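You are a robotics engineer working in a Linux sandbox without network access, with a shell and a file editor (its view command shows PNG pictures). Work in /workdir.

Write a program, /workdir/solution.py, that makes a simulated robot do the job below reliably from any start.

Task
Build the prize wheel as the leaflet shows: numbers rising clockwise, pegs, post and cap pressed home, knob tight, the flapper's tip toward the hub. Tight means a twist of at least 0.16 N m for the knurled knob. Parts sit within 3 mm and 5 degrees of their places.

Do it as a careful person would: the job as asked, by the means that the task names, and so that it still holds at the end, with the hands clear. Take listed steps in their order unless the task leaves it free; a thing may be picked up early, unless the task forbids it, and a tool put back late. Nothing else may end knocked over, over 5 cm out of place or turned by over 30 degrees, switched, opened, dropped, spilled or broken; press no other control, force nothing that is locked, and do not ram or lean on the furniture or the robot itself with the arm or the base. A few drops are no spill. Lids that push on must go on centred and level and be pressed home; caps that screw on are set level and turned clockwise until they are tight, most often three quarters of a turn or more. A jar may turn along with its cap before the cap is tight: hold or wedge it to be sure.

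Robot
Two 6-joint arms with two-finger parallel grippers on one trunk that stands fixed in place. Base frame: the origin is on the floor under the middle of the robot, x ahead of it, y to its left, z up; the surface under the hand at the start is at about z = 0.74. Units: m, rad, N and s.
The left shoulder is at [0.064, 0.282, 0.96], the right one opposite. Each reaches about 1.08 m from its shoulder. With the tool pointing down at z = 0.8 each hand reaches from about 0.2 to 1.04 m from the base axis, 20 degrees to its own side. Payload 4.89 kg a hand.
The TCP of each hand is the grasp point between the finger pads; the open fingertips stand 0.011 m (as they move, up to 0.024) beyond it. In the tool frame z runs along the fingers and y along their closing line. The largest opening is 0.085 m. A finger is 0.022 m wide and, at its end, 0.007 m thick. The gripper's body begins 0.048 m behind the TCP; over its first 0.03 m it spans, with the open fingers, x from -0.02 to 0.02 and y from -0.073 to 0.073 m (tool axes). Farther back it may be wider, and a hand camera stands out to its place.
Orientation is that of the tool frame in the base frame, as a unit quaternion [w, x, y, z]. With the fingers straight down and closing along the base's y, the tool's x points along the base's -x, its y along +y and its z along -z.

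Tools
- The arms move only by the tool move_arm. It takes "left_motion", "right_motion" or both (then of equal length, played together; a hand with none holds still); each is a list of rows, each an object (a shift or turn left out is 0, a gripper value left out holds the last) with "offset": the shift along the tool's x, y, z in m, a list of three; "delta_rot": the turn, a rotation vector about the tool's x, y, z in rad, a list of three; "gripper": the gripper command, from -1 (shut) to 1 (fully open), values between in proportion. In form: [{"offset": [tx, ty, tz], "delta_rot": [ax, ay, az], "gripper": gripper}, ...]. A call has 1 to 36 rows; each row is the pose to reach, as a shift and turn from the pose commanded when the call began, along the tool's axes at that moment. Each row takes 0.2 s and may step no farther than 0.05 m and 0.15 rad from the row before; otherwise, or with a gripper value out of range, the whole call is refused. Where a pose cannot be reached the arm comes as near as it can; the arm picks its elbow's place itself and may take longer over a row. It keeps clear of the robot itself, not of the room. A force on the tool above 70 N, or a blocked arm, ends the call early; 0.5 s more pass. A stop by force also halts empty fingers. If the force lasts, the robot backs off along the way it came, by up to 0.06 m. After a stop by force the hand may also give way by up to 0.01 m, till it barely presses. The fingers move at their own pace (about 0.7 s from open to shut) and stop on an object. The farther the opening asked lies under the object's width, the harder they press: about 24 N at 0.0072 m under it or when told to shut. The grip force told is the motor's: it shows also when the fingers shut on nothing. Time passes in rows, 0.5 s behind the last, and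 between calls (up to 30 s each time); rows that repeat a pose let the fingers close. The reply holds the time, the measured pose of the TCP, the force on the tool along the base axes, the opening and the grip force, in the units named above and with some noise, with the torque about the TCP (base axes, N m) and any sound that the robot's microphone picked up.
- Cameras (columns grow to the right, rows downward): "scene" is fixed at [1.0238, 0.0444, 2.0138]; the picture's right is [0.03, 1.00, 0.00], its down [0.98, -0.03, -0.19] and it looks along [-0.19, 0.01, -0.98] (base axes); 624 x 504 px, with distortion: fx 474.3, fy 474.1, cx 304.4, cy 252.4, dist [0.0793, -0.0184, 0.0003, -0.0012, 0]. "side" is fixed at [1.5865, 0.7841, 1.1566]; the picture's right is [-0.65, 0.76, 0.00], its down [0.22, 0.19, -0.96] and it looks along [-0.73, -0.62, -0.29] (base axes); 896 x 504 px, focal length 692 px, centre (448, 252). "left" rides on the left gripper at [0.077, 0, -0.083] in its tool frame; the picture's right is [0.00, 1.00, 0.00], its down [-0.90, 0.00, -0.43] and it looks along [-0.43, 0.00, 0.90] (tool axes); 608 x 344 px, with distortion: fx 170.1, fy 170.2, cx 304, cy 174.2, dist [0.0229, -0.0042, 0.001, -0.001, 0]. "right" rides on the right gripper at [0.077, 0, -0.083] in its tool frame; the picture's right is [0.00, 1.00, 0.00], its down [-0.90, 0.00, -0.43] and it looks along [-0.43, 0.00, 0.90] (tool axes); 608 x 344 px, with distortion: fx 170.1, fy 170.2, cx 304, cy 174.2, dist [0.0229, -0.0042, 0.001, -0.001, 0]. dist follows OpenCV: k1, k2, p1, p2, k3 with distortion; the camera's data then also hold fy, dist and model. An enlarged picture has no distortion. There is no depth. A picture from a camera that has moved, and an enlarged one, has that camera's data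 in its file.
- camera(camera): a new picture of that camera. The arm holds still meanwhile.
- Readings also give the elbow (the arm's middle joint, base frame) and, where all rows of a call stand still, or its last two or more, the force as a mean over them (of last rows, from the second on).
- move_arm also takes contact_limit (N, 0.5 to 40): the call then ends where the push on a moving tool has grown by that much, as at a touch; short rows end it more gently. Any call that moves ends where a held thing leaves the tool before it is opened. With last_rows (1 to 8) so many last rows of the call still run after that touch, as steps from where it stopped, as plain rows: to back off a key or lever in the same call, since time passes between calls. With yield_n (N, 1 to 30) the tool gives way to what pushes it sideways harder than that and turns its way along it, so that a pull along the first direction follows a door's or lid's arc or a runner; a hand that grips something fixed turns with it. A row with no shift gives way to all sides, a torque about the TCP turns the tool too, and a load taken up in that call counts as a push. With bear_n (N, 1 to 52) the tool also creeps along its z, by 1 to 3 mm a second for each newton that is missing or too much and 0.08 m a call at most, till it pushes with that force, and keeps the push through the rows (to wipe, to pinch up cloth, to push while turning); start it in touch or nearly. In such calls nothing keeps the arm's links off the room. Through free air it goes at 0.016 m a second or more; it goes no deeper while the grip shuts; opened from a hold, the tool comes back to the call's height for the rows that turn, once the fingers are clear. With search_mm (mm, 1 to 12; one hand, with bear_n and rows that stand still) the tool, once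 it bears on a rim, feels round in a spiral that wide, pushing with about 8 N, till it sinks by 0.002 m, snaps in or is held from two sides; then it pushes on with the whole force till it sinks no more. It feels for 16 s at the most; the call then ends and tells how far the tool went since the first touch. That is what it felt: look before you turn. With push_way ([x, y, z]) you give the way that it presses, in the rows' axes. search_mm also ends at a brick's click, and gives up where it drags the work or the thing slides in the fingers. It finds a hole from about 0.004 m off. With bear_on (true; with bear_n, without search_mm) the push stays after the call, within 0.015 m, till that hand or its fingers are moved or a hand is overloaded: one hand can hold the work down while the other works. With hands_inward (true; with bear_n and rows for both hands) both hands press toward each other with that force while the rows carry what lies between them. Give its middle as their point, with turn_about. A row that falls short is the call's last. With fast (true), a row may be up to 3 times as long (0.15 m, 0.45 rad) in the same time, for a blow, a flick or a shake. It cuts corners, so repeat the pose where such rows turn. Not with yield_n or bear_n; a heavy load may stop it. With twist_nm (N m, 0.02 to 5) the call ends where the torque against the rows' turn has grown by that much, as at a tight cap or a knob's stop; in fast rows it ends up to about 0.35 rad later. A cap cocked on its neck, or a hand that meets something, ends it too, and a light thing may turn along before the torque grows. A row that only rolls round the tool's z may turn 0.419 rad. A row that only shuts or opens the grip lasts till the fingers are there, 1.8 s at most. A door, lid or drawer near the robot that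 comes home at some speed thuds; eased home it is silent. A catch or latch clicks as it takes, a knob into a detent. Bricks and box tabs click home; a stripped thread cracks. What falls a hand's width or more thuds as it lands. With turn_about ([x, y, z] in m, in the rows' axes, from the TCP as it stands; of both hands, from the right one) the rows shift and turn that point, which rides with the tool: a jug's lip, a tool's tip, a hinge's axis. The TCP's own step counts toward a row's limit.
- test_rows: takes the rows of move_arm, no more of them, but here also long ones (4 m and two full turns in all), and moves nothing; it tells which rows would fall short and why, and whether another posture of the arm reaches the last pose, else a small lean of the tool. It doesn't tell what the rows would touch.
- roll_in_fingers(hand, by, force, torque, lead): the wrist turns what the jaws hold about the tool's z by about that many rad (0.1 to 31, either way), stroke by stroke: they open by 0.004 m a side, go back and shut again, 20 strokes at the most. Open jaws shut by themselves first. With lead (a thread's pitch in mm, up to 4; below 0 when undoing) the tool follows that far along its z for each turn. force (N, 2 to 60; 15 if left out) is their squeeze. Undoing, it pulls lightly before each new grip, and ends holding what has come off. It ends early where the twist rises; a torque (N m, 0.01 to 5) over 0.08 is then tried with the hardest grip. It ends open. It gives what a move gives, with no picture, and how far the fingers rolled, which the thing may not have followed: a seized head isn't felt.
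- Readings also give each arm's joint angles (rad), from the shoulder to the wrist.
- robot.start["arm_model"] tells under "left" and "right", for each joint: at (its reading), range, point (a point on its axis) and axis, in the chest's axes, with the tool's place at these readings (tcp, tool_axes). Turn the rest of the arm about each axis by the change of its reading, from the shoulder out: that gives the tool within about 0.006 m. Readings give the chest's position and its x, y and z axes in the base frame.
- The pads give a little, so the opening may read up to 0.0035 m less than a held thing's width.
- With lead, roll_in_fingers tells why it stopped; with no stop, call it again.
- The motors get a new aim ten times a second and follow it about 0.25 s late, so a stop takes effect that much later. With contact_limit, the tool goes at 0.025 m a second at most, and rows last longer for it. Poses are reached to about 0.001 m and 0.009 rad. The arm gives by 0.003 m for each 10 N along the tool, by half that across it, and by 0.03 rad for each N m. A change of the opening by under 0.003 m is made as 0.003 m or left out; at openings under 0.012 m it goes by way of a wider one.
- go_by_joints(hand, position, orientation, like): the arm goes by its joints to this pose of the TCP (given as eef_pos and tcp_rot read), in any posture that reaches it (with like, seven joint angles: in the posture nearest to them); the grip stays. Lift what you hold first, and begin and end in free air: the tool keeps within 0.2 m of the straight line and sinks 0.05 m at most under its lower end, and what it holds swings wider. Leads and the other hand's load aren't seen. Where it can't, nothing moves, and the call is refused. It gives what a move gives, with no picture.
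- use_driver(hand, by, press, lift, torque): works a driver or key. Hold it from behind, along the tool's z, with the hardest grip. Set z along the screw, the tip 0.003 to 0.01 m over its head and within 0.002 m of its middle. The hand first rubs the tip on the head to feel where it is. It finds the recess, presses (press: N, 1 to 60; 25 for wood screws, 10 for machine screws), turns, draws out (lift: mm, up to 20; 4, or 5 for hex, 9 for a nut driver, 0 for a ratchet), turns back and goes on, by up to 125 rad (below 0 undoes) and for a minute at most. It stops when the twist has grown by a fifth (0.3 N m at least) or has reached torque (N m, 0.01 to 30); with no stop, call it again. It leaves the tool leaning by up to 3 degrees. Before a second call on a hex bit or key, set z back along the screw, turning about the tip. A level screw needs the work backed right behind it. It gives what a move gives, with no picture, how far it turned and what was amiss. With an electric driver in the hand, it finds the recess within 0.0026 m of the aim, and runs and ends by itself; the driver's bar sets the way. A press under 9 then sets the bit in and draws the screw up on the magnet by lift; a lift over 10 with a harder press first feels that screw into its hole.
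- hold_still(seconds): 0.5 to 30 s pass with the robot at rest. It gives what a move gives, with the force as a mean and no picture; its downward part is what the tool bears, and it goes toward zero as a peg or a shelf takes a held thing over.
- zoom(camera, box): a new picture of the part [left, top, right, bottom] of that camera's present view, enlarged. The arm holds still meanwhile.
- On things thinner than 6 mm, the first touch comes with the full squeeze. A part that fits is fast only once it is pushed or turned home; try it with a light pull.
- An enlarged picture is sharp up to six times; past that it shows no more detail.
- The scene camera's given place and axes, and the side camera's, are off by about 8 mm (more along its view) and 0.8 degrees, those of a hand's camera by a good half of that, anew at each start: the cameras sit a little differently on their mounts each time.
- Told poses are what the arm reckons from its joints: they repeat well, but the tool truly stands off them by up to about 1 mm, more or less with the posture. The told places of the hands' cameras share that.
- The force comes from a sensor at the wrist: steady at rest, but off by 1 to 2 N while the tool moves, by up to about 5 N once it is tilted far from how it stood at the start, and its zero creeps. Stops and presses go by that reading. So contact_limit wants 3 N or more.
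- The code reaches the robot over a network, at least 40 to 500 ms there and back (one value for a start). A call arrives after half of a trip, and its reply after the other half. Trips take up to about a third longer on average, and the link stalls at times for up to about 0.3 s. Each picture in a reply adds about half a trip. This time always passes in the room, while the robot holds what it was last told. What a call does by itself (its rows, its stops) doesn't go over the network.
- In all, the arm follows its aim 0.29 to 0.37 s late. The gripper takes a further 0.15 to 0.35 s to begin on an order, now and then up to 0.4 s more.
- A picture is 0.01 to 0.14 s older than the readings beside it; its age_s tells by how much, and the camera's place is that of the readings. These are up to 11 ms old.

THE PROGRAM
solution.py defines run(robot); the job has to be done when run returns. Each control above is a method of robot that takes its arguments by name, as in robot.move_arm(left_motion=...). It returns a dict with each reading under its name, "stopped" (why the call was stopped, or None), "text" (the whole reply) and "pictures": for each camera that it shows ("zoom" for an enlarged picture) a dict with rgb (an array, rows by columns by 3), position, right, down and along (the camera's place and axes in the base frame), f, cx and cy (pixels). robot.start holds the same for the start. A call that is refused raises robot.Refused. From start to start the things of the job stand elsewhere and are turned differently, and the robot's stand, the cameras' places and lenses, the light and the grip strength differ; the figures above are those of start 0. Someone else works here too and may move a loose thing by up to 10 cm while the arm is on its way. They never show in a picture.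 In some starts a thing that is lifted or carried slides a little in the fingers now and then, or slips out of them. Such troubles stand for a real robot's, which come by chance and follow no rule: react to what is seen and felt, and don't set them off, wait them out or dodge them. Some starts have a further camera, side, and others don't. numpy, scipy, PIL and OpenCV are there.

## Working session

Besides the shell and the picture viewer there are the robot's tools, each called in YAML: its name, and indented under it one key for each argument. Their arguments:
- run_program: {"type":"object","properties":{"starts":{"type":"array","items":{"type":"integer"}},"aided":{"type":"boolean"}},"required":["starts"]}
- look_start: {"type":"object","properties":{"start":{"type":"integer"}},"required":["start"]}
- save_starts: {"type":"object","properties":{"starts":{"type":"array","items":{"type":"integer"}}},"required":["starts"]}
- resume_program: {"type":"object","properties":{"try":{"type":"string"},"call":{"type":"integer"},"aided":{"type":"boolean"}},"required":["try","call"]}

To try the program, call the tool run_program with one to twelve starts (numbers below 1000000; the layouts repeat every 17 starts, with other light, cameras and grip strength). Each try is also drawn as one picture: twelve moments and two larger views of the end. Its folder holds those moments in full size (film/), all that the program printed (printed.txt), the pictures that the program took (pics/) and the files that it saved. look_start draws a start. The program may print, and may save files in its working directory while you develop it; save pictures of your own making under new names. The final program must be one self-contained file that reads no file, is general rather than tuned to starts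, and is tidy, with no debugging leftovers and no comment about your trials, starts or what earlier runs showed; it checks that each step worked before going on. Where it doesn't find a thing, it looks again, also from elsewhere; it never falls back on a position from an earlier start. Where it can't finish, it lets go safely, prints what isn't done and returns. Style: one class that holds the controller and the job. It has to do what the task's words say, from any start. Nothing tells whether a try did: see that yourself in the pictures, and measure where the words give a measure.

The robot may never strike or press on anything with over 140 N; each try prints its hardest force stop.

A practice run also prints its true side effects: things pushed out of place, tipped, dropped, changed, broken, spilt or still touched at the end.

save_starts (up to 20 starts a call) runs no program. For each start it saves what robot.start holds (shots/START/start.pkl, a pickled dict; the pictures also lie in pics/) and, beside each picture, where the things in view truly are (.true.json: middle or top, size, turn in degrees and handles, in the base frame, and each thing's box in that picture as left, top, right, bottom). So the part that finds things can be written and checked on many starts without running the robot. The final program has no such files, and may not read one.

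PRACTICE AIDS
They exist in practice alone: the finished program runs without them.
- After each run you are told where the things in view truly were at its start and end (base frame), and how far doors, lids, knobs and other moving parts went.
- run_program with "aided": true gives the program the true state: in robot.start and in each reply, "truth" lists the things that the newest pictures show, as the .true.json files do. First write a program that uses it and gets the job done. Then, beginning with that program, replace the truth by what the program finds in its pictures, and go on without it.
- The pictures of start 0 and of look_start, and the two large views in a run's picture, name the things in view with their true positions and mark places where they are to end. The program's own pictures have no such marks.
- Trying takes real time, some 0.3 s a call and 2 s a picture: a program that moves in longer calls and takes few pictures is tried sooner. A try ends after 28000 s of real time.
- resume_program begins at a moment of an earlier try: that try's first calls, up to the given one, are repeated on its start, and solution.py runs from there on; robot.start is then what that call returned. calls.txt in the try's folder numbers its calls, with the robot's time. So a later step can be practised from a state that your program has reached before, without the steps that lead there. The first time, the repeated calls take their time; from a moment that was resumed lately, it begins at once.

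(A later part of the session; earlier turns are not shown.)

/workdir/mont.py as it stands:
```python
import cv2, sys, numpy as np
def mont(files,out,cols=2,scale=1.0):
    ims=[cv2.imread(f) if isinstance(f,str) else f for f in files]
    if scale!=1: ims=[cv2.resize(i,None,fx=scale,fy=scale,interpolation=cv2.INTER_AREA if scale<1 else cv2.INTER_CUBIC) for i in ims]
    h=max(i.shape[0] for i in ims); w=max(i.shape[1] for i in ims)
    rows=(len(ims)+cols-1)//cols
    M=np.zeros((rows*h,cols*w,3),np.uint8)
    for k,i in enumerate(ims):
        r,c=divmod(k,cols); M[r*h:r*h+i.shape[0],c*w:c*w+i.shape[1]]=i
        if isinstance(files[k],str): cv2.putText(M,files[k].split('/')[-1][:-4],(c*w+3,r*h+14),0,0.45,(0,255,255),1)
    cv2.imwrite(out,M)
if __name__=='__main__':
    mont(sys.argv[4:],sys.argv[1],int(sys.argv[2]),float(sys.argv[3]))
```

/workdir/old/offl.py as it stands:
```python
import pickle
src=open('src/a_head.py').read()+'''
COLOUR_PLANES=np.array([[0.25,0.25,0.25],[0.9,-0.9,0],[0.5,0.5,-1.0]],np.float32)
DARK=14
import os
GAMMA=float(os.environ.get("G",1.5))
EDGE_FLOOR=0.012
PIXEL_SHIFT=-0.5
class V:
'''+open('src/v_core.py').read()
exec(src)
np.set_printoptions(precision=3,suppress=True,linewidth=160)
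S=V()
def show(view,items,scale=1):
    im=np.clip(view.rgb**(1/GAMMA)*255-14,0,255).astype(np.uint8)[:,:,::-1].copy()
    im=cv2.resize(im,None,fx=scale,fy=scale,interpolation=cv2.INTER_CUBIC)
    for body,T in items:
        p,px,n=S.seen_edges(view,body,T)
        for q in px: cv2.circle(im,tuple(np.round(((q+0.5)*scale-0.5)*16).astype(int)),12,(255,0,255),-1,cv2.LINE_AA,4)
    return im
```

```bash
cd /workdir && cat src/c_link.py src/d_arm.py src/e_fit.py
```

```text
class Trouble(Exception):
    """A step did not work out."""


class WheelBuilder:
    """The controller and the job."""

    def __init__(self, robot):
        self.robot = robot
        self.reading = dict(robot.start)
        self.lens = {camera: self.view_of(robot.start["pictures"][camera]) for camera in ("scene", *HANDS)}
        self.mount = {hand: inverse(self.tool(hand)) @ self.lens[hand].told for hand in HANDS}
        self.trim = dict.fromkeys(self.lens, np.eye(4))  # from each camera's told pose to its true one
        self.unloaded = dict.fromkeys(HANDS, np.zeros(3))  # the force that each hand reads in free air
        self.things = {}
        self.held = None
        self.home = set()  # the parts that are pressed or screwed home
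        self.focus = None  # the part that is being fitted or pressed
        self.table = None
        self.ghosts = []  # places where a close look did not bear the scene camera out
        self.doubt = 0  # setbacks since the last progress; they make the planner try other ways
        self.chance = np.random.default_rng(0)

    def set_thing(self, name, T, seat=None):
        """Records where a thing is. A seat is its pose on the thing that carries it."""
        skirt = SKIRT if name == "wheel" and seat is not None else []
        sort = self.sort_at(name, T)
        self.things[name] = Record(T=T, seat=seat, sort=sort, solids=placed(sort.body.solids + skirt, T))
        for other, thing in self.things.items():
            if thing.seat is not None and SEATS[other][0] == name:
                self.set_thing(other, T @ thing.seat, thing.seat)

    def move_thing(self, name, T):
        seat = self.things[name].seat
        self.set_thing(name, T, seat if seat is None else inverse(self.things[SEATS[name][0]].T) @ T)

    def forget(self, name):
        self.things.pop(name, None)
        self.home.discard(name)

    def fitted(self, name):
        return name in self.things and self.things[name].seat is not None

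    @staticmethod
    def sort_at(name, T):
        return min([KINDS[name], *FALLEN.get(name, ())], key=lambda sort: abs(sort.rest[2, 2] - T[2, 2]))

    def sorts(self, name):
        """The ways in which a loose part may rest. It may have fallen over if its step has had a setback."""
        return [KINDS[name], *(FALLEN.get(name, ()) if self.doubt and name in self.due() else ())]

    # ------------------------------------------------------------ moving

    def call(self, control, **arguments):
        try:
            reply = getattr(self.robot, control)(**arguments)
        except self.robot.Refused as refusal:
            raise Trouble(f"{control} was refused: {refusal}")
        self.reading.update(reply)
        if "snap" in str(reply.get("heard")):
            self.home.add(self.focus)
        if self.held:
            name, hand = self.held.name, self.held.hand
            self.set_thing(name, self.tool(hand) @ self.held.grip)
            if "left the tool" in str(reply.get("stopped")) or self.width(hand) < self.held.width - 5 * MM:
                self.note("DROP", name, self.things[name].T)
                self.held = None
                self.forget(name)
                raise Trouble(f"the {name} slipped out of the fingers")
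        return reply

    def tool(self, hand):
        return pose(self.reading[hand + "_eef_pos"], Rotation.from_quat(np.roll(self.reading[hand + "_tcp_rot"], -1)).as_matrix())

    def width(self, hand):
        return self.reading[hand + "_width"]

    def force(self, hand):
        return self.reading[hand + "_force"] - self.unloaded[hand]

    def rows(self, hand, tools, width=None):
        local = inverse(self.tool(hand)) @ np.array(tools)
        grip = {} if width is None else dict(gripper=float(np.clip(2 * width / OPEN - 1, -1, 1)))
        return [dict(offset=T[:3, 3].tolist(), delta_rot=w.tolist(), **grip) for T, w in zip(local, rotvec(local))]

    def move(self, hand, tools, width=None, **options):
        """Plays one row for each pose. Returns whether a touch ended it, as was asked."""
        stopped = self.call("move_arm", **{hand + "_motion": self.rows(hand, tools, width)}, **options)["stopped"]
        if stopped and "as was asked" not in stopped and "search_mm" not in options:
            raise Trouble(f"the {hand} hand was {stopped}")
        return bool(stopped)

    def follow(self, hand, way, width=None, pace=1.0, **options):
        """Moves the tool along a list of close poses. Returns whether a touch ended it."""
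        way = np.array(way)
        steps = np.maximum(norm(np.diff(way[:, :3, 3], axis=0)) / ROW_SHIFT,
                           norm(rotvec(way[1:] @ np.linalg.inv(way[:-1]))) / ROW_TURN) / pace
        done = np.r_[0, np.cumsum(steps + 1e-9)]
        marks = np.interp(np.linspace(0, done[-1], int(done[-1]) + 2)[1:], done, np.arange(len(way)))
        tools = [nudged(way[k], twist_between(way[k], way[k + 1]) * (mark - k))
                 for mark, k in zip(marks, np.minimum(np.int32(marks), len(way) - 2))]
        while tools:
            near = norm(rotvec(inverse(self.tool(hand)) @ np.array(tools[:35]))) < 2.0
            count = np.r_[near, False].argmin()
            batch, tools = tools[:count], tools[count:]
            if self.move(hand, batch + batch[-1:], width, **options):
                return True
            if norm(self.tool(hand)[:3, 3] - batch[-1][:3, 3]) > 8 * MM and not options:
                raise Trouble(f"the {hand} hand fell short")
        return False

    def slide(self, hand, goal, width=None, **options):
        """Moves the tool in a straight line. Returns whether a touch ended it."""
        return self.follow(hand, self.line(self.tool(hand), goal), width, **options)

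    def go(self, hand, way, width=None, pace=1.0):
        """Moves the tool through free air, along a way or straight to a pose."""
        self.follow(hand, way if way.ndim == 3 else self.line(self.tool(hand), way), width, pace)
        self.unloaded[hand] = np.array(self.reading[hand + "_force"])

    def grip(self, hand, width):
        self.move(hand, [self.tool(hand)], width)

    def relax(self, hand):
        """Takes back the push of the arm, which gives like a spring."""
        for _ in range(3):
            if norm(self.force(hand)) > 3:
                self.move(hand, [shift(*self.force(hand) * GIVE) @ self.tool(hand)] * 2)

    def travel(self, hand, goal, width=None):
        """Parks the other hand and brings this one to a pose, over or around all things."""
        other = HANDS[hand == "left"]
        if norm(twist_between(self.tool(other), PARKED[other])) > 0.03:
            self.go(other, self.route(other, PARKED[other], self.width(other)))
        off = twist_between(self.tool(hand), goal)
        if norm(off[:3]) > 2 * MM or norm(off[3:]) > 0.02 or (width is not None and abs(width - self.width(hand)) > 4 * MM):
            self.go(hand, self.route(hand, goal, max(self.width(hand), width or 0)), width)

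    def park(self):
        self.travel("left", PARKED["left"])

    def rise(self):
        """Lifts both hands from where they start and parks them, clear of the view and of all things."""
        motions = {}
        for hand in HANDS:
            start, end = self.tool(hand), PARKED[hand]
            top = pose((*start[:2, 3], end[2, 3]), start[:3, :3])
            tools = [nudged(a, twist_between(a, b) * k / count) for a, b, count in ((start, top, 4), (top, end, 12))
                     for k in range(1, count + 1)]
            motions[hand + "_motion"] = self.rows(hand, tools + [end])
        self.call("move_arm", **motions)

    # ------------------------------------------------------------ the arms and the room around them

    @staticmethod
    def joints_for(hand, tools):
        """Pan, lift, elbow, pitch, bend and roll that give the tool these poses, elbow up."""
        x, z, place = (tools[..., :3, k] * MIRROR[hand] for k in (0, 2, 3))
        wrist = place - HAND_LENGTH * z - SHOULDER
        pan = np.arctan2(wrist[..., 1], wrist[..., 0]) - np.arcsin(WRIST_ASIDE / np.maximum(norm(wrist[..., :2]), WRIST_ASIDE))
        out = np.stack([np.cos(pan), np.sin(pan), 0 * pan], -1)
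        bend = np.arccos(np.clip((z * np.cross(UP, out)).sum(-1), -1, 1))
        pitch = np.arctan2(-(z * out).sum(-1), -z[..., 2])
        back = np.sin(pitch)[..., None] * UP - np.cos(pitch)[..., None] * out
        far, high = ((wrist + WRIST_LINK * back) * out).sum(-1), wrist[..., 2] + WRIST_LINK * back[..., 2]
        elbow = np.arccos(np.clip((far ** 2 + high ** 2 - UPPER_ARM ** 2 - FOREARM ** 2) / (2 * UPPER_ARM * FOREARM), -1, 1))
        lift = np.arctan2(far, high) - np.arctan2(FOREARM * np.sin(elbow), UPPER_ARM + FOREARM * np.cos(elbow))
        roll = np.arctan2((z * np.cross(back, x)).sum(-1), (back * x).sum(-1))
        return np.stack([pan, lift, elbow, pitch, bend, roll], -1)

    @staticmethod
    def arm_at(hand, joints):
        """The tool's poses at rows of joints, and the centres of the spheres that fill the arm."""
        (s1, s2, _, s4, s5, s6), (c1, c2, _, c4, c5, c6) = np.sin(joints).T[..., None], np.cos(joints).T[..., None]
        slope = joints[:, 1:3].sum(1)[:, None]
        out, aside = np.c_[c1, s1, 0 * c1], np.c_[-s1, c1, 0 * c1]
        upper, fore = UPPER_ARM * (s2 * out + c2 * UP), FOREARM * (np.sin(slope) * out + np.cos(slope) * UP)
        link = c4 * out - s4 * UP
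        z = c5 * aside - s5 * (s4 * out + c4 * UP)
        x = -c6 * link - s6 * np.cross(z, link)
        limbs = np.stack([upper, fore, aside, WRIST_LINK * link], 1)
        place = SHOULDER + upper + fore + WRIST_ASIDE * aside + WRIST_LINK * link + HAND_LENGTH * z
        x, z, place = (v * MIRROR[hand] for v in (x, z, place))
        tools = np.tile(np.eye(4), (len(joints), 1, 1))
        tools[:, :3] = np.stack([x, np.cross(z, x), z, place], -1)
        return tools, (SHOULDER + ARM_SPHERES[:, :4] @ limbs) * MIRROR[hand]

    def in_range(self, joints):
        return ((joints > JOINT_LIMITS[0]) & (joints < JOINT_LIMITS[1])).all(-1)

    def solids(self, without=()):
        return [s for name, thing in self.things.items() if name not in without for s in thing.solids]

    def room(self, hand, tools, spheres, solids, most=12 * MM):
        """The free room around each sphere of the hand and the arm, at each pose of the tool."""
        centres = np.concatenate([spheres[:, :3] @ tools[:, :3, :3].transpose(0, 2, 1) + tools[:, None, :3, 3],
                                  self.arm_at(hand, self.joints_for(hand, tools))[1]], 1)
        radii = np.r_[spheres[:, 3], ARM_SPHERES[:, 4]]
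        room = gaps(solids + BODY[hand], centres.reshape(-1, 3), np.tile(radii, len(tools)), most).reshape(centres.shape[:2])
        over_table = centres[..., 2] - radii - TABLE - np.where(radii > 40 * MM, 15 * MM, 0)
        return np.where((over_table < 0) | (radii > 20 * MM), np.minimum(room, over_table), room)

    def effort(self, hand, tools, width, solids):
        """How awkward it is to bring the tool straight down to each pose; infinite where it can't be done."""
        joints, above = self.joints_for(hand, tools), self.joints_for(hand, shift(z=HOVER) @ tools)
        able = self.in_range(joints) & self.in_range(above) & (np.abs(joints - above)[:, 5] < 1)
        cost = np.full(len(tools), np.inf)
        if able.any():
            spheres = hand_spheres(width)
            wanted = np.r_[np.maximum(2 * MM + 0.08 * norm(spheres[:, :3]), 5 * MM), [26 * MM] * len(ARM_SPHERES)]
            room = self.room(hand, tools[able], spheres, solids, 26 * MM)
            tight = np.maximum(1 - room / wanted, 0) ** 3
            _, _, elbow, _, bend, roll = joints[able].T
            posture = 0.02 * roll ** 2 + 0.3 * (bend - np.pi / 2) ** 2 + 2 * np.maximum(elbow - 2.2, 0) \
                + 2 * np.maximum(0.55 - np.minimum(elbow, above[able, 2]), 0)
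            blocked = (room < np.where(wanted > 20 * MM, -9 * MM, 0.8 * MM)).any(1)
            cost[able] = np.where(blocked, np.inf, posture + 0.1 * tight.sum(1) + 1.5 * tight[:, wanted > 8 * MM].max(1)
                                  + GRAZE_COST * (room.min(1) < 0.8 * MM))
        return cost + 0.4 * self.doubt * self.chance.random(len(cost))

    def possible(self, hand, tool, width, solids):
        """Whether a pose that differs a little from the planned one will still do."""
        return self.in_range(self.joints_for(hand, tool)) and self.room(hand, tool[None], hand_spheres(width), solids).min() > -4 * MM

    @staticmethod
    def line(start, goal):
        twist = twist_between(start, goal)
        count = int(max(norm(twist[:3]) / (5 * MM), norm(twist[3:]) / 0.03)) + 1
        return np.array([nudged(start, twist * k / count) for k in range(count + 1)])

    def column(self, hand, tool, height):
        """The joints that raise the tool to a height: straight up, but inward where the arm is too short."""
        joints = self.joints_for(hand, self.line(tool, shift(z=max(height - tool[2, 3], 0)) @ tool))
        joints[:, 1:3] += np.maximum(min(0.3, joints[0, 2]) - joints[:, 2:3], 0) * (-0.48, 1)
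        return joints

    def load_spheres(self):
        """Spheres, in the tool's frame, around the part that is held."""
        edges = KINDS[self.held.name].body.edges[:, :3]
        points = carry(self.held.grip, edges[::len(edges) // 100 + 1])
        return np.c_[points, np.full(len(points), 1 * MM)]

    def route(self, hand, goal, width):
        """The lowest free way to the goal: up, over by the joints, and down."""
        start, spheres, solids = self.tool(hand), hand_spheres(width), self.solids()
        if self.held and self.held.hand == hand:
            spheres, solids = np.vstack([spheres, self.load_spheres()]), self.solids([self.held.name])
        ways = []
        for height in TABLE + np.array([0.0, 0.1, 0.13, 0.16, 0.2, 0.25, 0.31, 0.38, 0.45]):
            up, down = self.column(hand, start, height), self.column(hand, goal, height)[::-1]
            count = int(np.abs(down[0] - up[-1]) @ (1, 0.7, 0.5, 0.4, 0.3, 0.15) / 0.012) + 2
            way = self.arm_at(hand, np.vstack([up, np.linspace(up[-1], down[0], count), down]))[0]
            room = self.room(hand, way, spheres, solids + GROUND, WAY_ROOM).min(1)
            gone = np.r_[0, np.cumsum(norm(np.diff(way[:, :3, 3], axis=0)))]
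            wanted = np.minimum(np.minimum(room[0] + 0.1 * gone, room[-1] + 0.1 * (gone[-1] - gone)), WAY_ROOM)
            ways.append(((room - wanted).min(), room.min() - min(room[0], room[-1], 3 * MM), way))
            if ways[-1][0] > -2 * MM:
                return way
        _, spare, way = max(ways, key=lambda entry: entry[1] + 0.1 * entry[0])
        if spare < -2 * MM:
            raise Trouble(f"the {hand} hand has no free way")
        return way

    # ------------------------------------------------------------ fitting shapes to pictures

    @staticmethod
    def view_of(picture):
        """A picture as a pinhole view with smooth, nearly linear colours."""
        rgb, f = np.asarray(picture["rgb"], np.uint8), float(picture["f"])
        if picture.get("dist") is not None:
            K = np.array([[f, 0, picture["cx"]], [0, picture.get("fy", f), picture["cy"]], [0, 0, 1]])
            rgb = cv2.undistort(rgb, K, np.asarray(picture["dist"], float), None, K * [[1], [f / K[1, 1]], [1]])
        rgb = cv2.GaussianBlur(((rgb.astype(np.float32) + DARK) / 255) ** GAMMA, (0, 0), 0.8)
        axes = Rotation.from_matrix(np.array([picture["right"], picture["down"], picture["along"]]).T)
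        told = pose(picture["position"], axes.as_matrix())
        centre = np.array([picture["cx"], picture["cy"] * f / picture.get("fy", f)]) + PIXEL_SHIFT
        return Record(rgb=rgb, told=told, pose=told, f=f, centre=centre, size=np.array(rgb.shape[1::-1]),
                      arms=[], screens=[])

    @staticmethod
    def project(view, points):
        local = (points - view.pose[:3, 3]) @ view.pose[:3, :3]
        return view.centre + view.f * local[..., :2] / np.maximum(local[..., 2:], 1e-3)

    @staticmethod
    def sample(image, pixels):
        flat = np.asarray(pixels, np.float32).reshape(-1, 2)
        square = np.resize(flat, (len(flat) // 512 + 1, 512, 2))
        values = cv2.remap(image, square, None, cv2.INTER_LINEAR, borderMode=cv2.BORDER_REPLICATE)
        return values.reshape(-1, *image.shape[2:])[:len(flat)].reshape(*pixels.shape[:-1], *image.shape[2:])

    def seen_edges(self, view, body, T):
        """The shape's edge points that the view should show, their pixels and edge normals."""
        eye = view.pose[:3, 3]
        points, tangents = outline_of(body, carry(inverse(T), eye))
        points, tangents = carry(T, points), tangents @ T[:3, :3].T
        pixels = self.project(view, points)
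        keep = (pixels > 4).all(1) & (pixels < view.size - 5).all(1)
        keep[keep] = ~hidden(view.screens, points[keep], eye)
        keep[keep] = ~hidden(view.arms, eye + 1.4 * (points[keep] - eye), eye)  # also before the fingers' own edges
        points, pixels = points[keep], pixels[keep]
        along = unit(self.project(view, points + tangents[keep] * 1e-4) - pixels)
        return points, pixels, along[:, ::-1] * (1, -1)

    def edge_rows(self, view, body, T, reach):
        """How a twist of the shape moves its edges, how far the picture's lie off them, and their weights."""
        points, pixels, normals = self.seen_edges(view, body, T)
        if len(points) < 12:
            return np.zeros((0, 6)), np.zeros(0), np.zeros(0)
        steps = np.arange(-reach - 2, reach + 3)
        line = pixels[:, None] + normals[:, None] * steps[:, None]
        along = normals[:, None, ::-1] * (1, -1)
        profile = sum(self.sample(view.rgb, line + along * k) for k in (-1.5, 0, 1.5))
        profile = profile / profile.mean(1, keepdims=True) @ COLOUR_PLANES.T / GAMMA
        slope = norm(profile[:, 2:] - profile[:, :-2]) / 2
        before, middle, after = slope[:, :-2], slope[:, 1:-1], slope[:, 2:]
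        peak = (middle >= before) & (middle > after) & (middle > EDGE_FLOOR)
        merit = peak * np.sqrt(middle) * np.exp(-0.5 * (steps[2:-2] / (0.7 * reach)) ** 2)
        index = np.arange(len(points)), merit.argmax(1)
        a, b, c = before[index], middle[index], after[index]
        miss = steps[2:-2][index[1]] + 0.5 * (a - c) / np.minimum(a - 2 * b + c, -1e-9)
        weight = peak[index] * b / (b + 2 * EDGE_FLOOR)
        local = (points - view.pose[:3, 3]) @ view.pose[:3, :3]
        pull = np.c_[normals, -(normals * local[:, :2]).sum(1) / local[:, 2]] * view.f / local[:, 2:]
        pull = pull @ view.pose[:3, :3].T
        return np.c_[pull, np.cross(points - T[:3, 3], pull)], np.where(peak[index], miss, 0), weight

    @staticmethod
    def robust_step(rows, miss, weight, amounts, reach):
        """The change of the amounts, each likely within one, that best explains the misses."""
        step = np.zeros(len(amounts))
        for _ in range(4):
            w = weight / (1 + ((miss - rows @ step) / (0.4 * reach)) ** 2)
            step = np.linalg.solve(rows.T @ (rows * w[:, None]) + np.eye(len(step)), rows.T @ (w * miss) - amounts)
        return step

    def refine(self, views, body, T, freedom, reaches=(6, 4, 3, 2, 2)):
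        """Fits the shape's pose to the edges. The rows of freedom are the likely twists.

        Returns the pose and how well the pictures bear it out, from 0 to 1."""
        amounts, start, support = np.zeros(len(freedom)), T, 0.0
        for reach in reaches:
            rows, miss, weight = map(np.concatenate, zip(*[self.edge_rows(v, body, T, reach) for v in views]))
            if not len(rows):
                return start, 0.0
            rows = rows @ freedom.T
            step = self.robust_step(rows, miss, weight * min(1, 60 * len(views) / len(rows)), amounts, reach)
            amounts += step
            T = nudged(start, amounts @ freedom)
            support = float(np.mean(np.minimum(1.5 * weight, 1) * (np.abs(miss - rows @ step) < 1.5)))
        return T, support

    def sweep(self, view, body, T, twists, blur):
        """A few of T's twisted copies: those whose outlines lie on the strongest edges, the best first."""
        points, _, normals = self.seen_edges(view, body, T)
        if len(points) < 12:
            return [T]
        pick = slice(None, None, len(points) // 120 + 1)
        arms, normals = points[pick] - T[:3, 3], normals[pick]
        turns = Rotation.from_rotvec(twists[:, 3:]).as_matrix()
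        pixels = self.project(view, arms @ turns.transpose(0, 2, 1) + (T[:3, 3] + twists[:, :3])[:, None])
        smooth = np.log(cv2.GaussianBlur(view.rgb, (0, 0), blur)) @ COLOUR_PLANES.T / GAMMA
        jump = norm(self.sample(smooth, pixels + normals * blur) - self.sample(smooth, pixels - normals * blur))
        merit, best = (jump / (jump + 0.15)).mean(1), []
        while len(best) < 4 and merit.max() > 0:
            best.append(merit.argmax())
            merit[norm(pixels - pixels[best[-1]]).mean(1) < 2.5 * blur] = 0
        return [nudged(T, twists[k]) for k in best] or [T]

    def contrast(self, view, body, T):
        """How sharply the colour changes across the shape's edges, from 0 to 1."""
        _, pixels, normals = self.seen_edges(view, body, T)
        inner, outer = (np.log(self.sample(view.rgb, pixels + side * normals)) for side in (-1.5, 1.5))
        jump = norm((outer - inner) @ COLOUR_PLANES.T) / GAMMA
        return float((jump / (jump + 0.1)).sum() / max(len(jump), 12))

    def match(self, view, body, T, slide, swing=0.0, steps=8, tries=1):
        """Finds a shape that stands within slide and swing of T, at T's height."""
        scale = view.f / norm(T[:3, 3] - view.pose[:3, 3])
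        step = max(slide / steps, 1.5 / scale)
        angles = span(swing, step / norm(body.edges[:, :3]).max())
        twists = grid(span(slide, step), span(slide, step), [0], [0], [0], angles)
        freedom = np.diag([4 * MM, 4 * MM, 0.3 * MM, 0, 0, 0.1 if swing else 0])
        return self.best_fit(view, body, [self.refine([view], body, guess, freedom, (int(1.5 * step * scale) + 1, 4, 3, 2, 2))
                                          for guess in self.sweep(view, body, T, twists, max(0.7 * step * scale, 1.2))[:tries]])

    def best_fit(self, view, body, fits):
        """Of some poses with their supports, the one that explains the most of a view."""
        return max(fits, key=lambda fit: fit[1] * len(self.seen_edges(view, body, fit[0])[0]) ** 0.5)
```

```bash
cd /workdir && cat src/a_head.py src/z_dev.py build.py ed.py pr.sh t_find.py view/r2.py
```

```text
"""Builds the prize wheel of the leaflet with two arms.

The scene camera charts the table, and the hand cameras measure each part and its seat by fitting
known outlines to their pictures. A planner chooses hand, grasp and way. Each part is looked at in
the hand, felt into its seat and checked there before the next step begins.
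"""
from types import SimpleNamespace as Record

import cv2
import numpy as np
from scipy.spatial import ConvexHull
from scipy.spatial.transform import Rotation

MM = 0.001
DEG = np.pi / 180
UP = np.array([0.0, 0.0, 1.0])
TABLE = 0.74
HANDS = ("left", "right")


# ---------------------------------------------------------------- rigid poses (4 x 4)

def pose(place=(0, 0, 0), axes=np.eye(3)):
    T = np.eye(4)
    T[:3, :3], T[:3, 3] = axes, place
    return T


def shift(x=0.0, y=0.0, z=0.0):
    return pose((x, y, z))


def turn(x=0.0, y=0.0, z=0.0):
    return pose(axes=cv2.Rodrigues(np.array([x, y, z], float))[0])


def inverse(T):
    return pose(-T[:3, :3].T @ T[:3, 3], T[:3, :3].T)


def carry(T, points):
    return points @ T[:3, :3].T + T[:3, 3]


def rotvec(T):
    return Rotation.from_matrix(T[..., :3, :3]).as_rotvec()


def nudged(T, twist):
    """T shifted by twist[:3] and turned about its own origin by twist[3:], in outer axes."""
    return pose(T[:3, 3] + twist[:3], turn(*twist[3:])[:3, :3] @ T[:3, :3])


def twist_between(A, B):
    return np.r_[B[:3, 3] - A[:3, 3], rotvec(B @ inverse(A))]


def heading(T):
    return float(np.arctan2(T[1, 0], T[0, 0]))


def wrap(angle, period=2 * np.pi):
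    return (angle + period / 2) % period - period / 2


def norm(v):
    return np.linalg.norm(v, axis=-1)


def unit(v):
    return v / np.maximum(norm(v), 1e-12)[..., None]


def polar(radius, angle):
    return np.stack([radius * np.cos(angle), radius * np.sin(angle)], -1)


def spins(count):
    return np.array([turn(z=2 * np.pi * k / count) for k in range(count)])


def grid(*axes):
    return np.stack(np.meshgrid(*axes, indexing="ij"), -1).reshape(-1, len(axes)).astype(float)


def span(reach, step):
    return np.arange(-round(reach / step), round(reach / step) + 1) * step


# ---------------------------------------------------------------- shapes (measures in mm)
# A shape holds edge samples (point, tangent, the normals of the two faces, whether the edge
# shows also where it is no outline), the cones whose outline depends on the view, and convex
# solids.

def bevels(fineness):
    """Directions to all sides."""
    ways = grid(*[span(fineness, 1)] * 3)
    return unit(ways[np.abs(ways).max(1) == fineness])


def solid(corners, fineness=1):
    """A convex solid as its bounding planes. Those that cut its edges tell the room around it better."""
    normals = np.unique(np.vstack([ConvexHull(corners).equations[:, :3], bevels(fineness)]).round(6), axis=0)
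    return Record(corners=corners, normals=normals, offsets=(corners @ normals.T).max(0))


def placed(solids, T):
    return [Record(corners=carry(T, s.corners), normals=s.normals @ T[:3, :3].T,
                   offsets=s.offsets + s.normals @ T[:3, :3].T @ T[:3, 3]) for s in solids]


def shape(edges=(), cones=(), solids=()):
    return Record(edges=np.vstack([np.zeros((0, 13)), *edges]), cones=list(cones), solids=list(solids))


def joined(*shapes):
    return shape([s.edges for s in shapes], [c for s in shapes for c in s.cones],
                 [b for s in shapes for b in s.solids])


def moved(body, T):
    """An upright shape, shifted and turned about the vertical."""
    vectors = [body.edges[:, k:k + 3] @ T[:3, :3].T for k in (3, 6, 9)]
    cones = [np.r_[carry(T, np.r_[c[:2], 0])[:2], c[2:] + (0, T[2, 3], 0, T[2, 3])] for c in body.cones]
    return shape([np.c_[carry(T, body.edges[:, :3]), *vectors, body.edges[:, 12]]], cones, placed(body.solids, T))


def circle(radius, z, at, below=(0, 1), above=(0, 1), crisp=True):
    count = 12 * int(np.clip(2 + radius // 5.3, 2, 14))
    out = np.c_[polar(1, np.arange(count) * 2 * np.pi / count), np.zeros(count)]
    faces = [out * n[0] + UP * n[1] for n in (below, above)]
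    return np.c_[(out * radius + [*at, z]) * MM, np.cross(UP, out), *faces, np.full(count, crisp)]


def ring(radius, z, at=(0, 0), face=1):
    """A hole's mouth or a painted line, on a face that looks up or down."""
    return shape([circle(radius, z, at, (0, face), (0, face))])


def lathe(profile, at=(0, 0), crisp=()):
    """A convex body of revolution; the profile lists (radius, z) from the bottom up."""
    profile = np.array(profile, float)
    steps = np.diff(profile, axis=0)
    normals = [(0, -1), *unit(np.c_[steps[:, 1], -steps[:, 0]]), (0, 1)]
    edges = [circle(r, z, at, normals[k], normals[k + 1], k in crisp) for k, (r, z) in enumerate(profile)]
    cones = [np.r_[at, profile[k], profile[k + 1]] * MM for k in range(len(steps)) if steps[k, 1] > 0.9]
    rim = polar(1, np.arange(24) * np.pi / 12)
    widest = np.flatnonzero(profile[:, 0] == profile[:, 0].max())[-1]
    rings = (profile[widest, 0], profile[0, 1]), profile[widest], profile[-1]
    if profile[0, 0] < profile[widest, 0] - 0.1:
        rings = profile[0], *rings[1:]
    return shape(edges, cones, [solid(np.vstack([np.c_[rim * r + at, np.full(24, z)] for r, z in rings]) * MM)])


def prism(outline, low, high, spacing=2.0, crisp=True):
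    """A convex, anticlockwise outline drawn up from low to high."""
    outline = np.array(outline, float)
    edges = []
    for a, b in zip(outline, np.roll(outline, -1, 0)):
        count = int(norm(b - a) / spacing + 0.77) or 1
        points = a + np.outer((np.arange(count) + 0.5) / count, b - a)
        along = np.r_[unit(b - a), 0]
        for z, face, shows in ((low, -UP, False), (high, UP, crisp)):
            rest = np.r_[along, np.cross(along, UP), face, shows]
            edges.append(np.c_[points * MM, np.full(count, z * MM), np.tile(rest, (count, 1))])
    for before, a, b in zip(np.roll(outline, 1, 0), outline, np.roll(outline, -1, 0)):
        faces = [np.cross(np.r_[unit(d), 0], UP) for d in (a - before, b - a)]
        if faces[0] @ faces[1] < 0.9:
            edges += [np.r_[np.r_[a, z] * MM, UP, *faces, 0] for z in np.linspace(low, high, 6)[1:-1]]
    corners = [np.r_[p, z] for p in outline for z in (low, high)]
    return shape(edges, solids=[solid(np.array(corners) * MM)])


def block(x, y, z, spacing=2.0, crisp=True):
    return prism([(x[0], y[0]), (x[1], y[0]), (x[1], y[1]), (x[0], y[1])], *z, spacing, crisp)


def hidden(solids, points, eye, margin=0.3 * MM):
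    """Which points have one of the solids between them and the eye."""
    out = np.zeros(len(points), bool)
    rays = eye - points
    for s in solids:
        beyond = s.normals @ eye > s.offsets - margin
        room = s.offsets - margin - points @ s.normals.T
        near = np.flatnonzero(~(room[:, beyond] < 0).any(1))
        rate = rays[near] @ s.normals.T
        t = room[near] / np.where(np.abs(rate) < 1e-12, 1e-12, rate)
        out[near] |= np.where(rate < 0, t, 0).max(1) < np.where(rate >= 0, t, 1).min(1)
    return out


def gaps(solids, centres, radii, most):
    """The free room between each sphere and the solids, up to most."""
    out = np.full(len(centres), most)
    low, high = ((centres + sign * (radii + most)[:, None]).T.copy() for sign in (-1, 1))
    for s in solids:
        near = np.flatnonzero(low[2] < s.corners[:, 2].max())
        for k in (0, 1):
            near = near[(low[k, near] < s.corners[:, k].max()) & (high[k, near] > s.corners[:, k].min())]
        out[near] = np.minimum(out[near], (centres[near] @ s.normals.T - s.offsets).max(1) - radii[near])
    return out


def outline_of(body, eye):
    """Points and tangents of the edges that a shape shows to an eye in its frame."""
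    e = body.edges
    first, second = (((eye - e[:, :3]) * e[:, k:k + 3]).sum(1) > 0 for k in (6, 9))
    rows = [e[(first != second) | (first & (e[:, 12] > 0)), :6]]
    for x, y, r0, z0, r1, z1 in body.cones:
        away = eye[:2] - (x, y)
        cosine = (r0 + (r1 - r0) / (z1 - z0) * (eye[2] - z0)) / max(norm(away), 1e-9)
        if abs(cosine) < 1:
            count = int((z1 - z0) / (1.3 * MM)) + 1
            for angle in np.arctan2(away[1], away[0]) + np.array([-1, 1]) * np.arccos(cosine):
                a, b = (np.r_[polar(r, angle) + (x, y), z] for r, z in ((r0, z0), (r1, z1)))
                points = a + np.outer((np.arange(count) + 0.5) / count, b - a)
                rows.append(np.c_[points, np.tile(unit(b - a), (count, 1))])
    rows = np.vstack(rows)
    rows = rows[~hidden(body.solids, rows[:, :3], eye)]
    return rows[:, :3], rows[:, 3:]




# ======== development hooks (not part of the final program)
import base64, pickle, time, traceback, zlib
np.set_printoptions(precision=2, suppress=True, linewidth=200)
STATE = None
STOP = None


class Dev(WheelBuilder):
    calls = 0
    shots = 0
    truth = {}

    def call(self, control, **arguments):
        self.calls += 1
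        reply = super().call(control, **arguments)
        if reply.get("stopped"):
            print("   stop:", str(reply["stopped"])[:110])
        if reply.get("heard"):
            print("[%d] heard" % self.calls, reply["heard"], self.focus)
        if reply.get("truth"):
            self.truth = reply["truth"]
        return reply

    def rise(self):
        if not STATE:
            super().rise()

    def note(self, *args):
        out, T = [], None
        for a in args:
            if isinstance(a, np.ndarray) and a.shape == (4, 4):
                T = a
                out.append("(%.1f %.1f %.1f h%.1f t%.1f)" % (*(a[:3, 3] * 1000 - (0, 0, 740)), heading(a) / DEG, np.arccos(min(a[2, 2], 1)) / DEG))
            elif isinstance(a, Record) and hasattr(a, "rgb"):
                im = np.clip(np.maximum(a.rgb, 0) ** (1 / GAMMA) * 255 - 14, 0, 255).astype(np.uint8)[:, :, ::-1].copy()
                for p in self.seen_edges(a, KINDS[args[1]].body, T)[1]:
                    cv2.circle(im, (int(p[0] * 16), int(p[1] * 16)), 10, (255, 0, 255), -1, cv2.LINE_AA, 4)
                self.shots += 1
                tag = "v%03d_%s_%s" % (self.shots, args[0], args[1].replace(" ", ""))
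                cv2.imwrite(tag + ".jpg", im)
                keep = {**vars(a), "rgb": a.rgb.astype(np.float16)}
                pickle.dump((keep, args[1], T, {n: (t.T, t.seat) for n, t in self.things.items()}, self.held and vars(self.held), {h: self.tool(h) for h in HANDS}), open(tag + ".pkl", "wb"))
                out.append("v%03d" % self.shots)
            elif isinstance(a, Record) and hasattr(a, "step"):
                out.append("%s %s DRAG %s cost %.1f" % (a.name, a.hand, a.step[:2, 3], a.cost))
            elif isinstance(a, Record):
                out.append("%s %s %s tilt %d w%.0f cost %.1f turn %d %s" % (a.name, a.hand, "rough" * a.hold.rough, round(a.hold.tilt / DEG), a.hold.width / MM, a.cost, round(getattr(a, "turn", 0) / DEG), a.place[:2, 3] if hasattr(a, "place") else ""))
            elif isinstance(a, float):
                out.append("%.4g" % a)
            elif isinstance(a, np.ndarray) and args[0] in ('calibrate', 'adjust') and a.shape == (3,):
                out.append(str(a * 1000))
            else:
                out.append(str(a))
        if args[0] != "find":
            print("[%d %.0fs]" % (self.calls, self.reading["time"]), *out)

    def checkpoint(self):
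        keep = {k: v for k, v in vars(self).items() if k not in ("robot", "lens")}
        keep["reading"] = {k: v for k, v in self.reading.items() if k != "pictures"}
        keep["things"] = {n: (t.T, t.seat) for n, t in self.things.items()}
        keep["lens"] = {c: Record(**{**vars(v), "rgb": None}) for c, v in self.lens.items()}
        pickle.dump(keep, open("state%04d.pkl" % self.calls, "wb"))
        print("== checkpoint", self.calls, "real %.0f" % (time.time() - BEGAN))
        if STOP and self.fitted(STOP):
            raise KeyboardInterrupt


def run(robot):
    global BEGAN
    BEGAN = time.time()
    if STATE:
        job = Dev.__new__(Dev)
        vars(job).update(pickle.loads(zlib.decompress(base64.b64decode(STATE))))
        job.robot, things, job.things = robot, job.things, {}
        for name, (T, seat) in things.items():
            job.set_thing(name, T, seat)
        job.reading.update(robot.start)
    else:
        job = Dev(robot)
    try:
        job.build()
    except KeyboardInterrupt:
        pass
    except Exception:
        print(traceback.format_exc()[-700:])
    print("real %.0f s, %d calls" % (time.time() - BEGAN, job.calls))
    print("\n" * 1900)
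"""python3 build.py [final] [state=FILE] [stop=NAME] [extra=FILE]"""
import sys,glob,re,base64,zlib
opt=dict(a.split('=') if '=' in a else (a,1) for a in sys.argv[1:])
src=''.join(open(f).read() for f in sorted(glob.glob('/workdir/src/[a-y]_*.py')))
if 'final' in opt:
    src=''.join(l for l in src.splitlines(True) if not re.match(r'\s*self\.(note|checkpoint)\(',l))
else:
    dev=open('/workdir/src/z_dev.py').read()
    if 'state' in opt: dev=dev.replace('STATE = None','STATE = %r'%base64.b64encode(zlib.compress(open(opt['state'],'rb').read())).decode())
    if 'stop' in opt: dev=dev.replace('STOP = None','STOP = %r'%opt['stop'])
    src+=dev
    if 'extra' in opt: src+=open(opt['extra']).read()
open('/workdir/solution.py','w').write(src)
compile(src,'solution.py','exec')
print(len(src.splitlines()),'lines')
import re
def sub(f,a,b):
    f='/workdir/src/'+f; s=open(f).read(); assert s.count(a)==1,(f,s.count(a),a); open(f,'w').write(s.replace(a,b))
def swap(f,name,new):
    f='/workdir/src/'+f; s=open(f).read()
    m=re.search(r'    def %s\(.*?(?=\n    def |\n    @static|\n    # ---|\n\ndef |\Z)'%name,s,re.S); assert m,name
    open(f,'w').write(s[:m.start()]+new.lstrip('\n')+('\n' if m.end()==len(s) else '')+s[m.end():])
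#!/bin/bash
# ./pr.sh RUNDIRPREFIX [width] [regex]
cat runs/$1*/printed.txt | grep -v '^ *$' | grep -v 'stop: stopped in row .* hand): the force on the tool changed' | grep -v '^    \|^  File\|^== checkpoint' | grep -E "${3:-.}" | cut -c1-${2:-200}
from offl import *
def report(tag,S,t):
    out=[]
    for n in KINDS:
        c=[(x[3]+0.5*x[2],x[2],x[3],x[4]) for x in S.notes if x[0]=='find' and x[1]==n]
        if not c: continue
        c.sort(key=lambda x:-x[0]); b=c[0]
        rest=[x for x in c[1:] if norm((x[3]-b[3])[:2,3])>0.045]
        if b[0]<1.85: out.append('%s %.2f/%.2f'%(n[:3]+n[-1],b[1],b[2]))
        if rest and rest[0][0]>1.55 and not(n in PEGS[:5]): out.append('[2nd %s %.2f/%.2f]'%(n[:3]+n[-1],*rest[0][1:3]))
    print(tag,'%.1fs'%(time.time()-t),S.missing(KINDS),' '.join(out),flush=True)
for a in sys.argv[1:] or map(str,range(17)):
    if '_' not in a:
        S=V(); views=[S.view_of(d['pic']) for d in pickle.load(open(f'survey/{a}.pkl','rb'))]
        for v in views: v.arms=[x for h in HANDS for x in placed(HAND,PARKED[h])]
        t=time.time(); S.chart_things(views,list(KINDS)); report(a,S,t)
        G=pickle.load(open(f'survey/found{a}.pkl','rb'))
        for n,th in S.things.items():
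            d=min(norm((G[m]-th.T)[:2,3]) for m in (PEGS if n in PEGS else [n]) if m in G)
            if d>0.004: print('   differs',n,d)
    else:
        S=state(sorted(glob.glob(f'runs/{a}/state*.pkl'))[1]); cam,fs=overviews(a)[1]; S.notes=[]
        t=time.time(); S.chart_things(views_of(S,cam,fs),[n for n in KINDS if n!='base']); report(a,S,t)
from i0 import *
run=sys.argv[1]; S=state(sorted(glob.glob(f'runs/{run}/state*.pkl'))[1])
ov=overviews(run); print([(c,os.path.basename(f[0])) for c,f in ov][:8])
cam,fs=ov[int(sys.argv[2])]
vs=views_of(S,cam,fs)
for n in list(S.things):
    if n!='base': del S.things[n]
S.home=set()
ch=S.chart_things(vs,[n for n in KINDS if n!='base'])
for a in S.notes:
    if a[1] in ('rack','post'): print(a[1],'%.2f %.2f'%a[2:4],a[4][:3,3],heading(a[4])/DEG)
im=chart_image(S,ch,3); cv2.imwrite('/tmp/chart.png',im[700:1300,900:1700])
i,j=((np.array([0.775,0.05])-CHART_CORNER)/CELL).astype(int)
print(ch.tones[i-5:i+6:2,j-60:j+61:20].transpose(2,0,1))
T=pose((0.775,0.047,0.74)); v=S.best_view(vs,T,0.13); cv2.imwrite('/tmp/v.png',to8(v.rgb))
```

```bash
cd /workdir && ./pr.sh 039_start173 200 'post|Setback|seek' | head -40; echo; ./pr.sh 039_start177 200 'post|Setback|seek' | head -40; cat offl.py; cat view/i0.py
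```

```text
Setback: the peg 2 isn't in its seat.
[271 515s] seek ['post'] left
[281 515s] seek ['post'] right
[291 515s] seek ['post'] [0.69 0.16 0.74]
[302 547s] seek ['post'] [ 0.49 -0.04  0.74]
[313 558s] seek ['post'] [ 0.69 -0.24  0.74]
[324 567s] seek ['post'] [ 0.89 -0.04  0.74]
Setback: the post isn't to be seen.
[601 1216s] plan post right  tilt 0 w16 cost 0.1 turn 0 
[603 1232s] locate post 0.7689 (525.1 14.1 15.0 h90.2 t0.0) v150
[612 1249s] load post 0.8326 (691.0 100.9 43.3 h29.9 t0.2) v154 [-0.46 -0.82 -0.27 -3.85 -1.42 -1.06]
[613 1252s] down post 1.331 [0.4 0.4 1.6] [ 0.33 -0.07  1.33  3.38 -2.33  3.81]
[617 1256s] inspect post 0.8854 (689.6 101.2 21.9 h89.9 t1.4) v156 [-0.01  0.93  0.54 21.08 11.55  0.  ]
[620 1259s] inspect post 0.8733 (690.1 101.8 21.6 h89.9 t0.3) v158 [ 0.54  0.43  0.29  4.86  3.15 -0.  ]
[622 1264s] touched post [-0.1   0.56  2.59 -3.35 -2.96  3.82] [0.2 0.4 0.9]
[624 1267s] pressed post 12 False [ 0.9   0.96  2.09  1.55 -5.8   1.89] [ 0.3  0.7 12. ]
[626] heard snap post
[626 1271s] pressed post 20 True [ 0.5   0.46  1.19 -3.35 -2.96  3.82] [-4.1 -3.  18.9]
[632 1277s] inspect post 0.9531 (690.5 101.2 20.9 h89.9 t0.1) v160 [-0.05  0.02 -0.44 -0.1   2.22 -0.  ]
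Setback: the flapper slipped out of the fingers.
Setback: the flapper slipped out of the fingers.

Setback: the peg 4 doesn't go home.
[572 1253s] plan post right  tilt 0 w16 cost 0.0 turn 0 
[574 1256s] locate post 0.4576 (631.0 -33.3 15.0 h91.0 t0.0) v150
Setback: the post isn't where it was.
[588 1263s] seek ['post'] left
[598 1263s] plan post left  tilt 0 w16 cost 0.1 turn 0 
[600 1287s] locate post 0.9383 (624.7 -35.2 15.0 h91.1 t0.0) v152
[609 1304s] load post 0.8165 (789.8 52.0 43.3 h-89.9 t0.3) v156 [-0.52 -0.31  0.2   1.9  -4.83  0.53]
[610 1307s] down post 0.8414 [-0.2 -0.8  1.2] [ -0.18  -0.36   0.83 -11.17   0.94  -2.85]
[614 1310s] inspect post 0.8986 (789.7 52.8 22.0 h90.0 t1.1) v158 [  1.83  -0.53   0.63   0.83 -19.83   0.  ]
[617 1314s] inspect post 0.925 (790.0 52.6 22.0 h90.0 t1.0) v160 [  1.61  -0.76   0.64   0.8  -18.01  -0.  ]
[619 1318s] touched post [-0.3  -0.02  1.03 -0.    2.83 -2.87] [ 1.4 -0.5  0.6]
[621 1322s] pressed post 12 False [ 1.3  -0.62  0.83  0.   -5.66 -2.87] [ 1.6 -0.7 12.4]
[623] heard snap post
[623 1325s] pressed post 20 True [ 0.3  -0.62 -0.27  1.41 -4.24 -2.87] [-4.9  1.7 20.7]
[629 1331s] inspect post 0.9394 (789.6 52.9 21.6 h90.0 t0.8) v162 [  1.84  -0.41   0.25   0.81 -13.3   -0.  ]
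import pickle,time,sys,glob
from mont import mont
exec(''.join(open(f).read() for f in sorted(glob.glob('/workdir/src/[a-y]_*.py'))))
class V(WheelBuilder):
    def __init__(self): self.things={}; self.notes=[]; self.held=None; self.doubt=0; self.table=None; self.chance=np.random.default_rng(0)
    def note(self,*a): self.notes.append(a)
np.set_printoptions(precision=3,suppress=True,linewidth=160)
def to8(im): return np.clip(np.maximum(im,0)**(1/GAMMA)*255-14,0,255).astype(np.uint8)[:,:,::-1].copy()
def replay(f):
    keep,name,T,things,held,tools=pickle.load(open(f,'rb'))
    v=Record(**keep); v.rgb=v.rgb.astype(np.float32)
    S=V()
    for n,(t,seat) in things.items(): S.set_thing(n,t,seat)
    S.held=held and Record(**held); S.tools=tools
    return S,v,name,T
def draw(S,v,body,T,im=None,col=(255,0,255)):
    if im is None: im=to8(v.rgb)
    for p in S.seen_edges(v,body,T)[1]: cv2.circle(im,(int(p[0]*16),int(p[1]*16)),10,col,-1,cv2.LINE_AA,4)
    return im
def state(f):
    S=V(); d=pickle.load(open(f,'rb')); things=d.pop('things'); vars(S).update(d)
    for n,(T,seat) in things.items(): S.set_thing(n,T,seat)
    return S
def put(S,hand,T):
    S.reading[hand+'_eef_pos']=T[:3,3]; S.reading[hand+'_tcp_rot']=np.roll(Rotation.from_matrix(T[:3,:3]).as_quat(),1)
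import json,os
def overviews(run):
    """[(camera, [pictures])] of each overview that a run took"""
    fs=sorted(glob.glob(f'runs/{run}/pics/*.json'),key=lambda f:int(os.path.basename(f).split('_')[0])); out=[]
    for k,f in enumerate(fs):
        n,c=os.path.basename(f)[:-5].split('_')
        if int(n)>0 and c!='zoom': out.append((c,fs[k:k+10]))
    return out
def views_of(S,cam,fs):
    vs=[]
    for f in fs:
        d=json.load(open(f)); d['rgb']=cv2.imread(f[:-5]+'.png')[:,:,::-1]
        v=S.view_of(d); v.pose=v.told@S.trim[cam]
        if cam=='scene': v.arms=[x for h in HANDS for x in placed(HAND,PARKED[h])]
        else: v.arms=placed(fingers(OPEN),v.told@inverse(S.mount[cam]))
        vs.append(v)
    return vs
def chart_image(S,chart,z=2):
    im=np.clip(np.exp(chart.tones@np.linalg.inv(TONE_PLANES).T)*150,0,255).astype(np.uint8)[:,:,::-1].copy()
    im=cv2.resize(im,None,fx=z,fy=z,interpolation=cv2.INTER_CUBIC); eye=chart.views[0].pose[:3,3]
    for n,th in S.things.items():
        p,_=outline_of(KINDS[n].body,carry(inverse(th.T),eye)); p=carry(th.T,p); r=p-eye
        q=(eye[:2]+r[:,:2]*(eye[2]-CHART_LEVEL)/-r[:,2:]-CHART_CORNER)/CELL*z+0.5
        for a in q[::2]: cv2.circle(im,(int(a[1]*16),int(a[0]*16)),10,(255,0,255),-1,cv2.LINE_AA,4)
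    return im
import sys,re; sys.path.insert(0,'/workdir')
from offl import *
def load_set(f):
    keep,things,table,truth=pickle.load(open(f,'rb'))
    S=V(); S.table=table
    for n,(t,seat) in things.items(): S.set_thing(n,t,seat)
    views={k:[Record(**{**v,'rgb':v['rgb'].astype(np.float32)}) for v in vs] for k,vs in keep.items()}
    return S,views,truth
```

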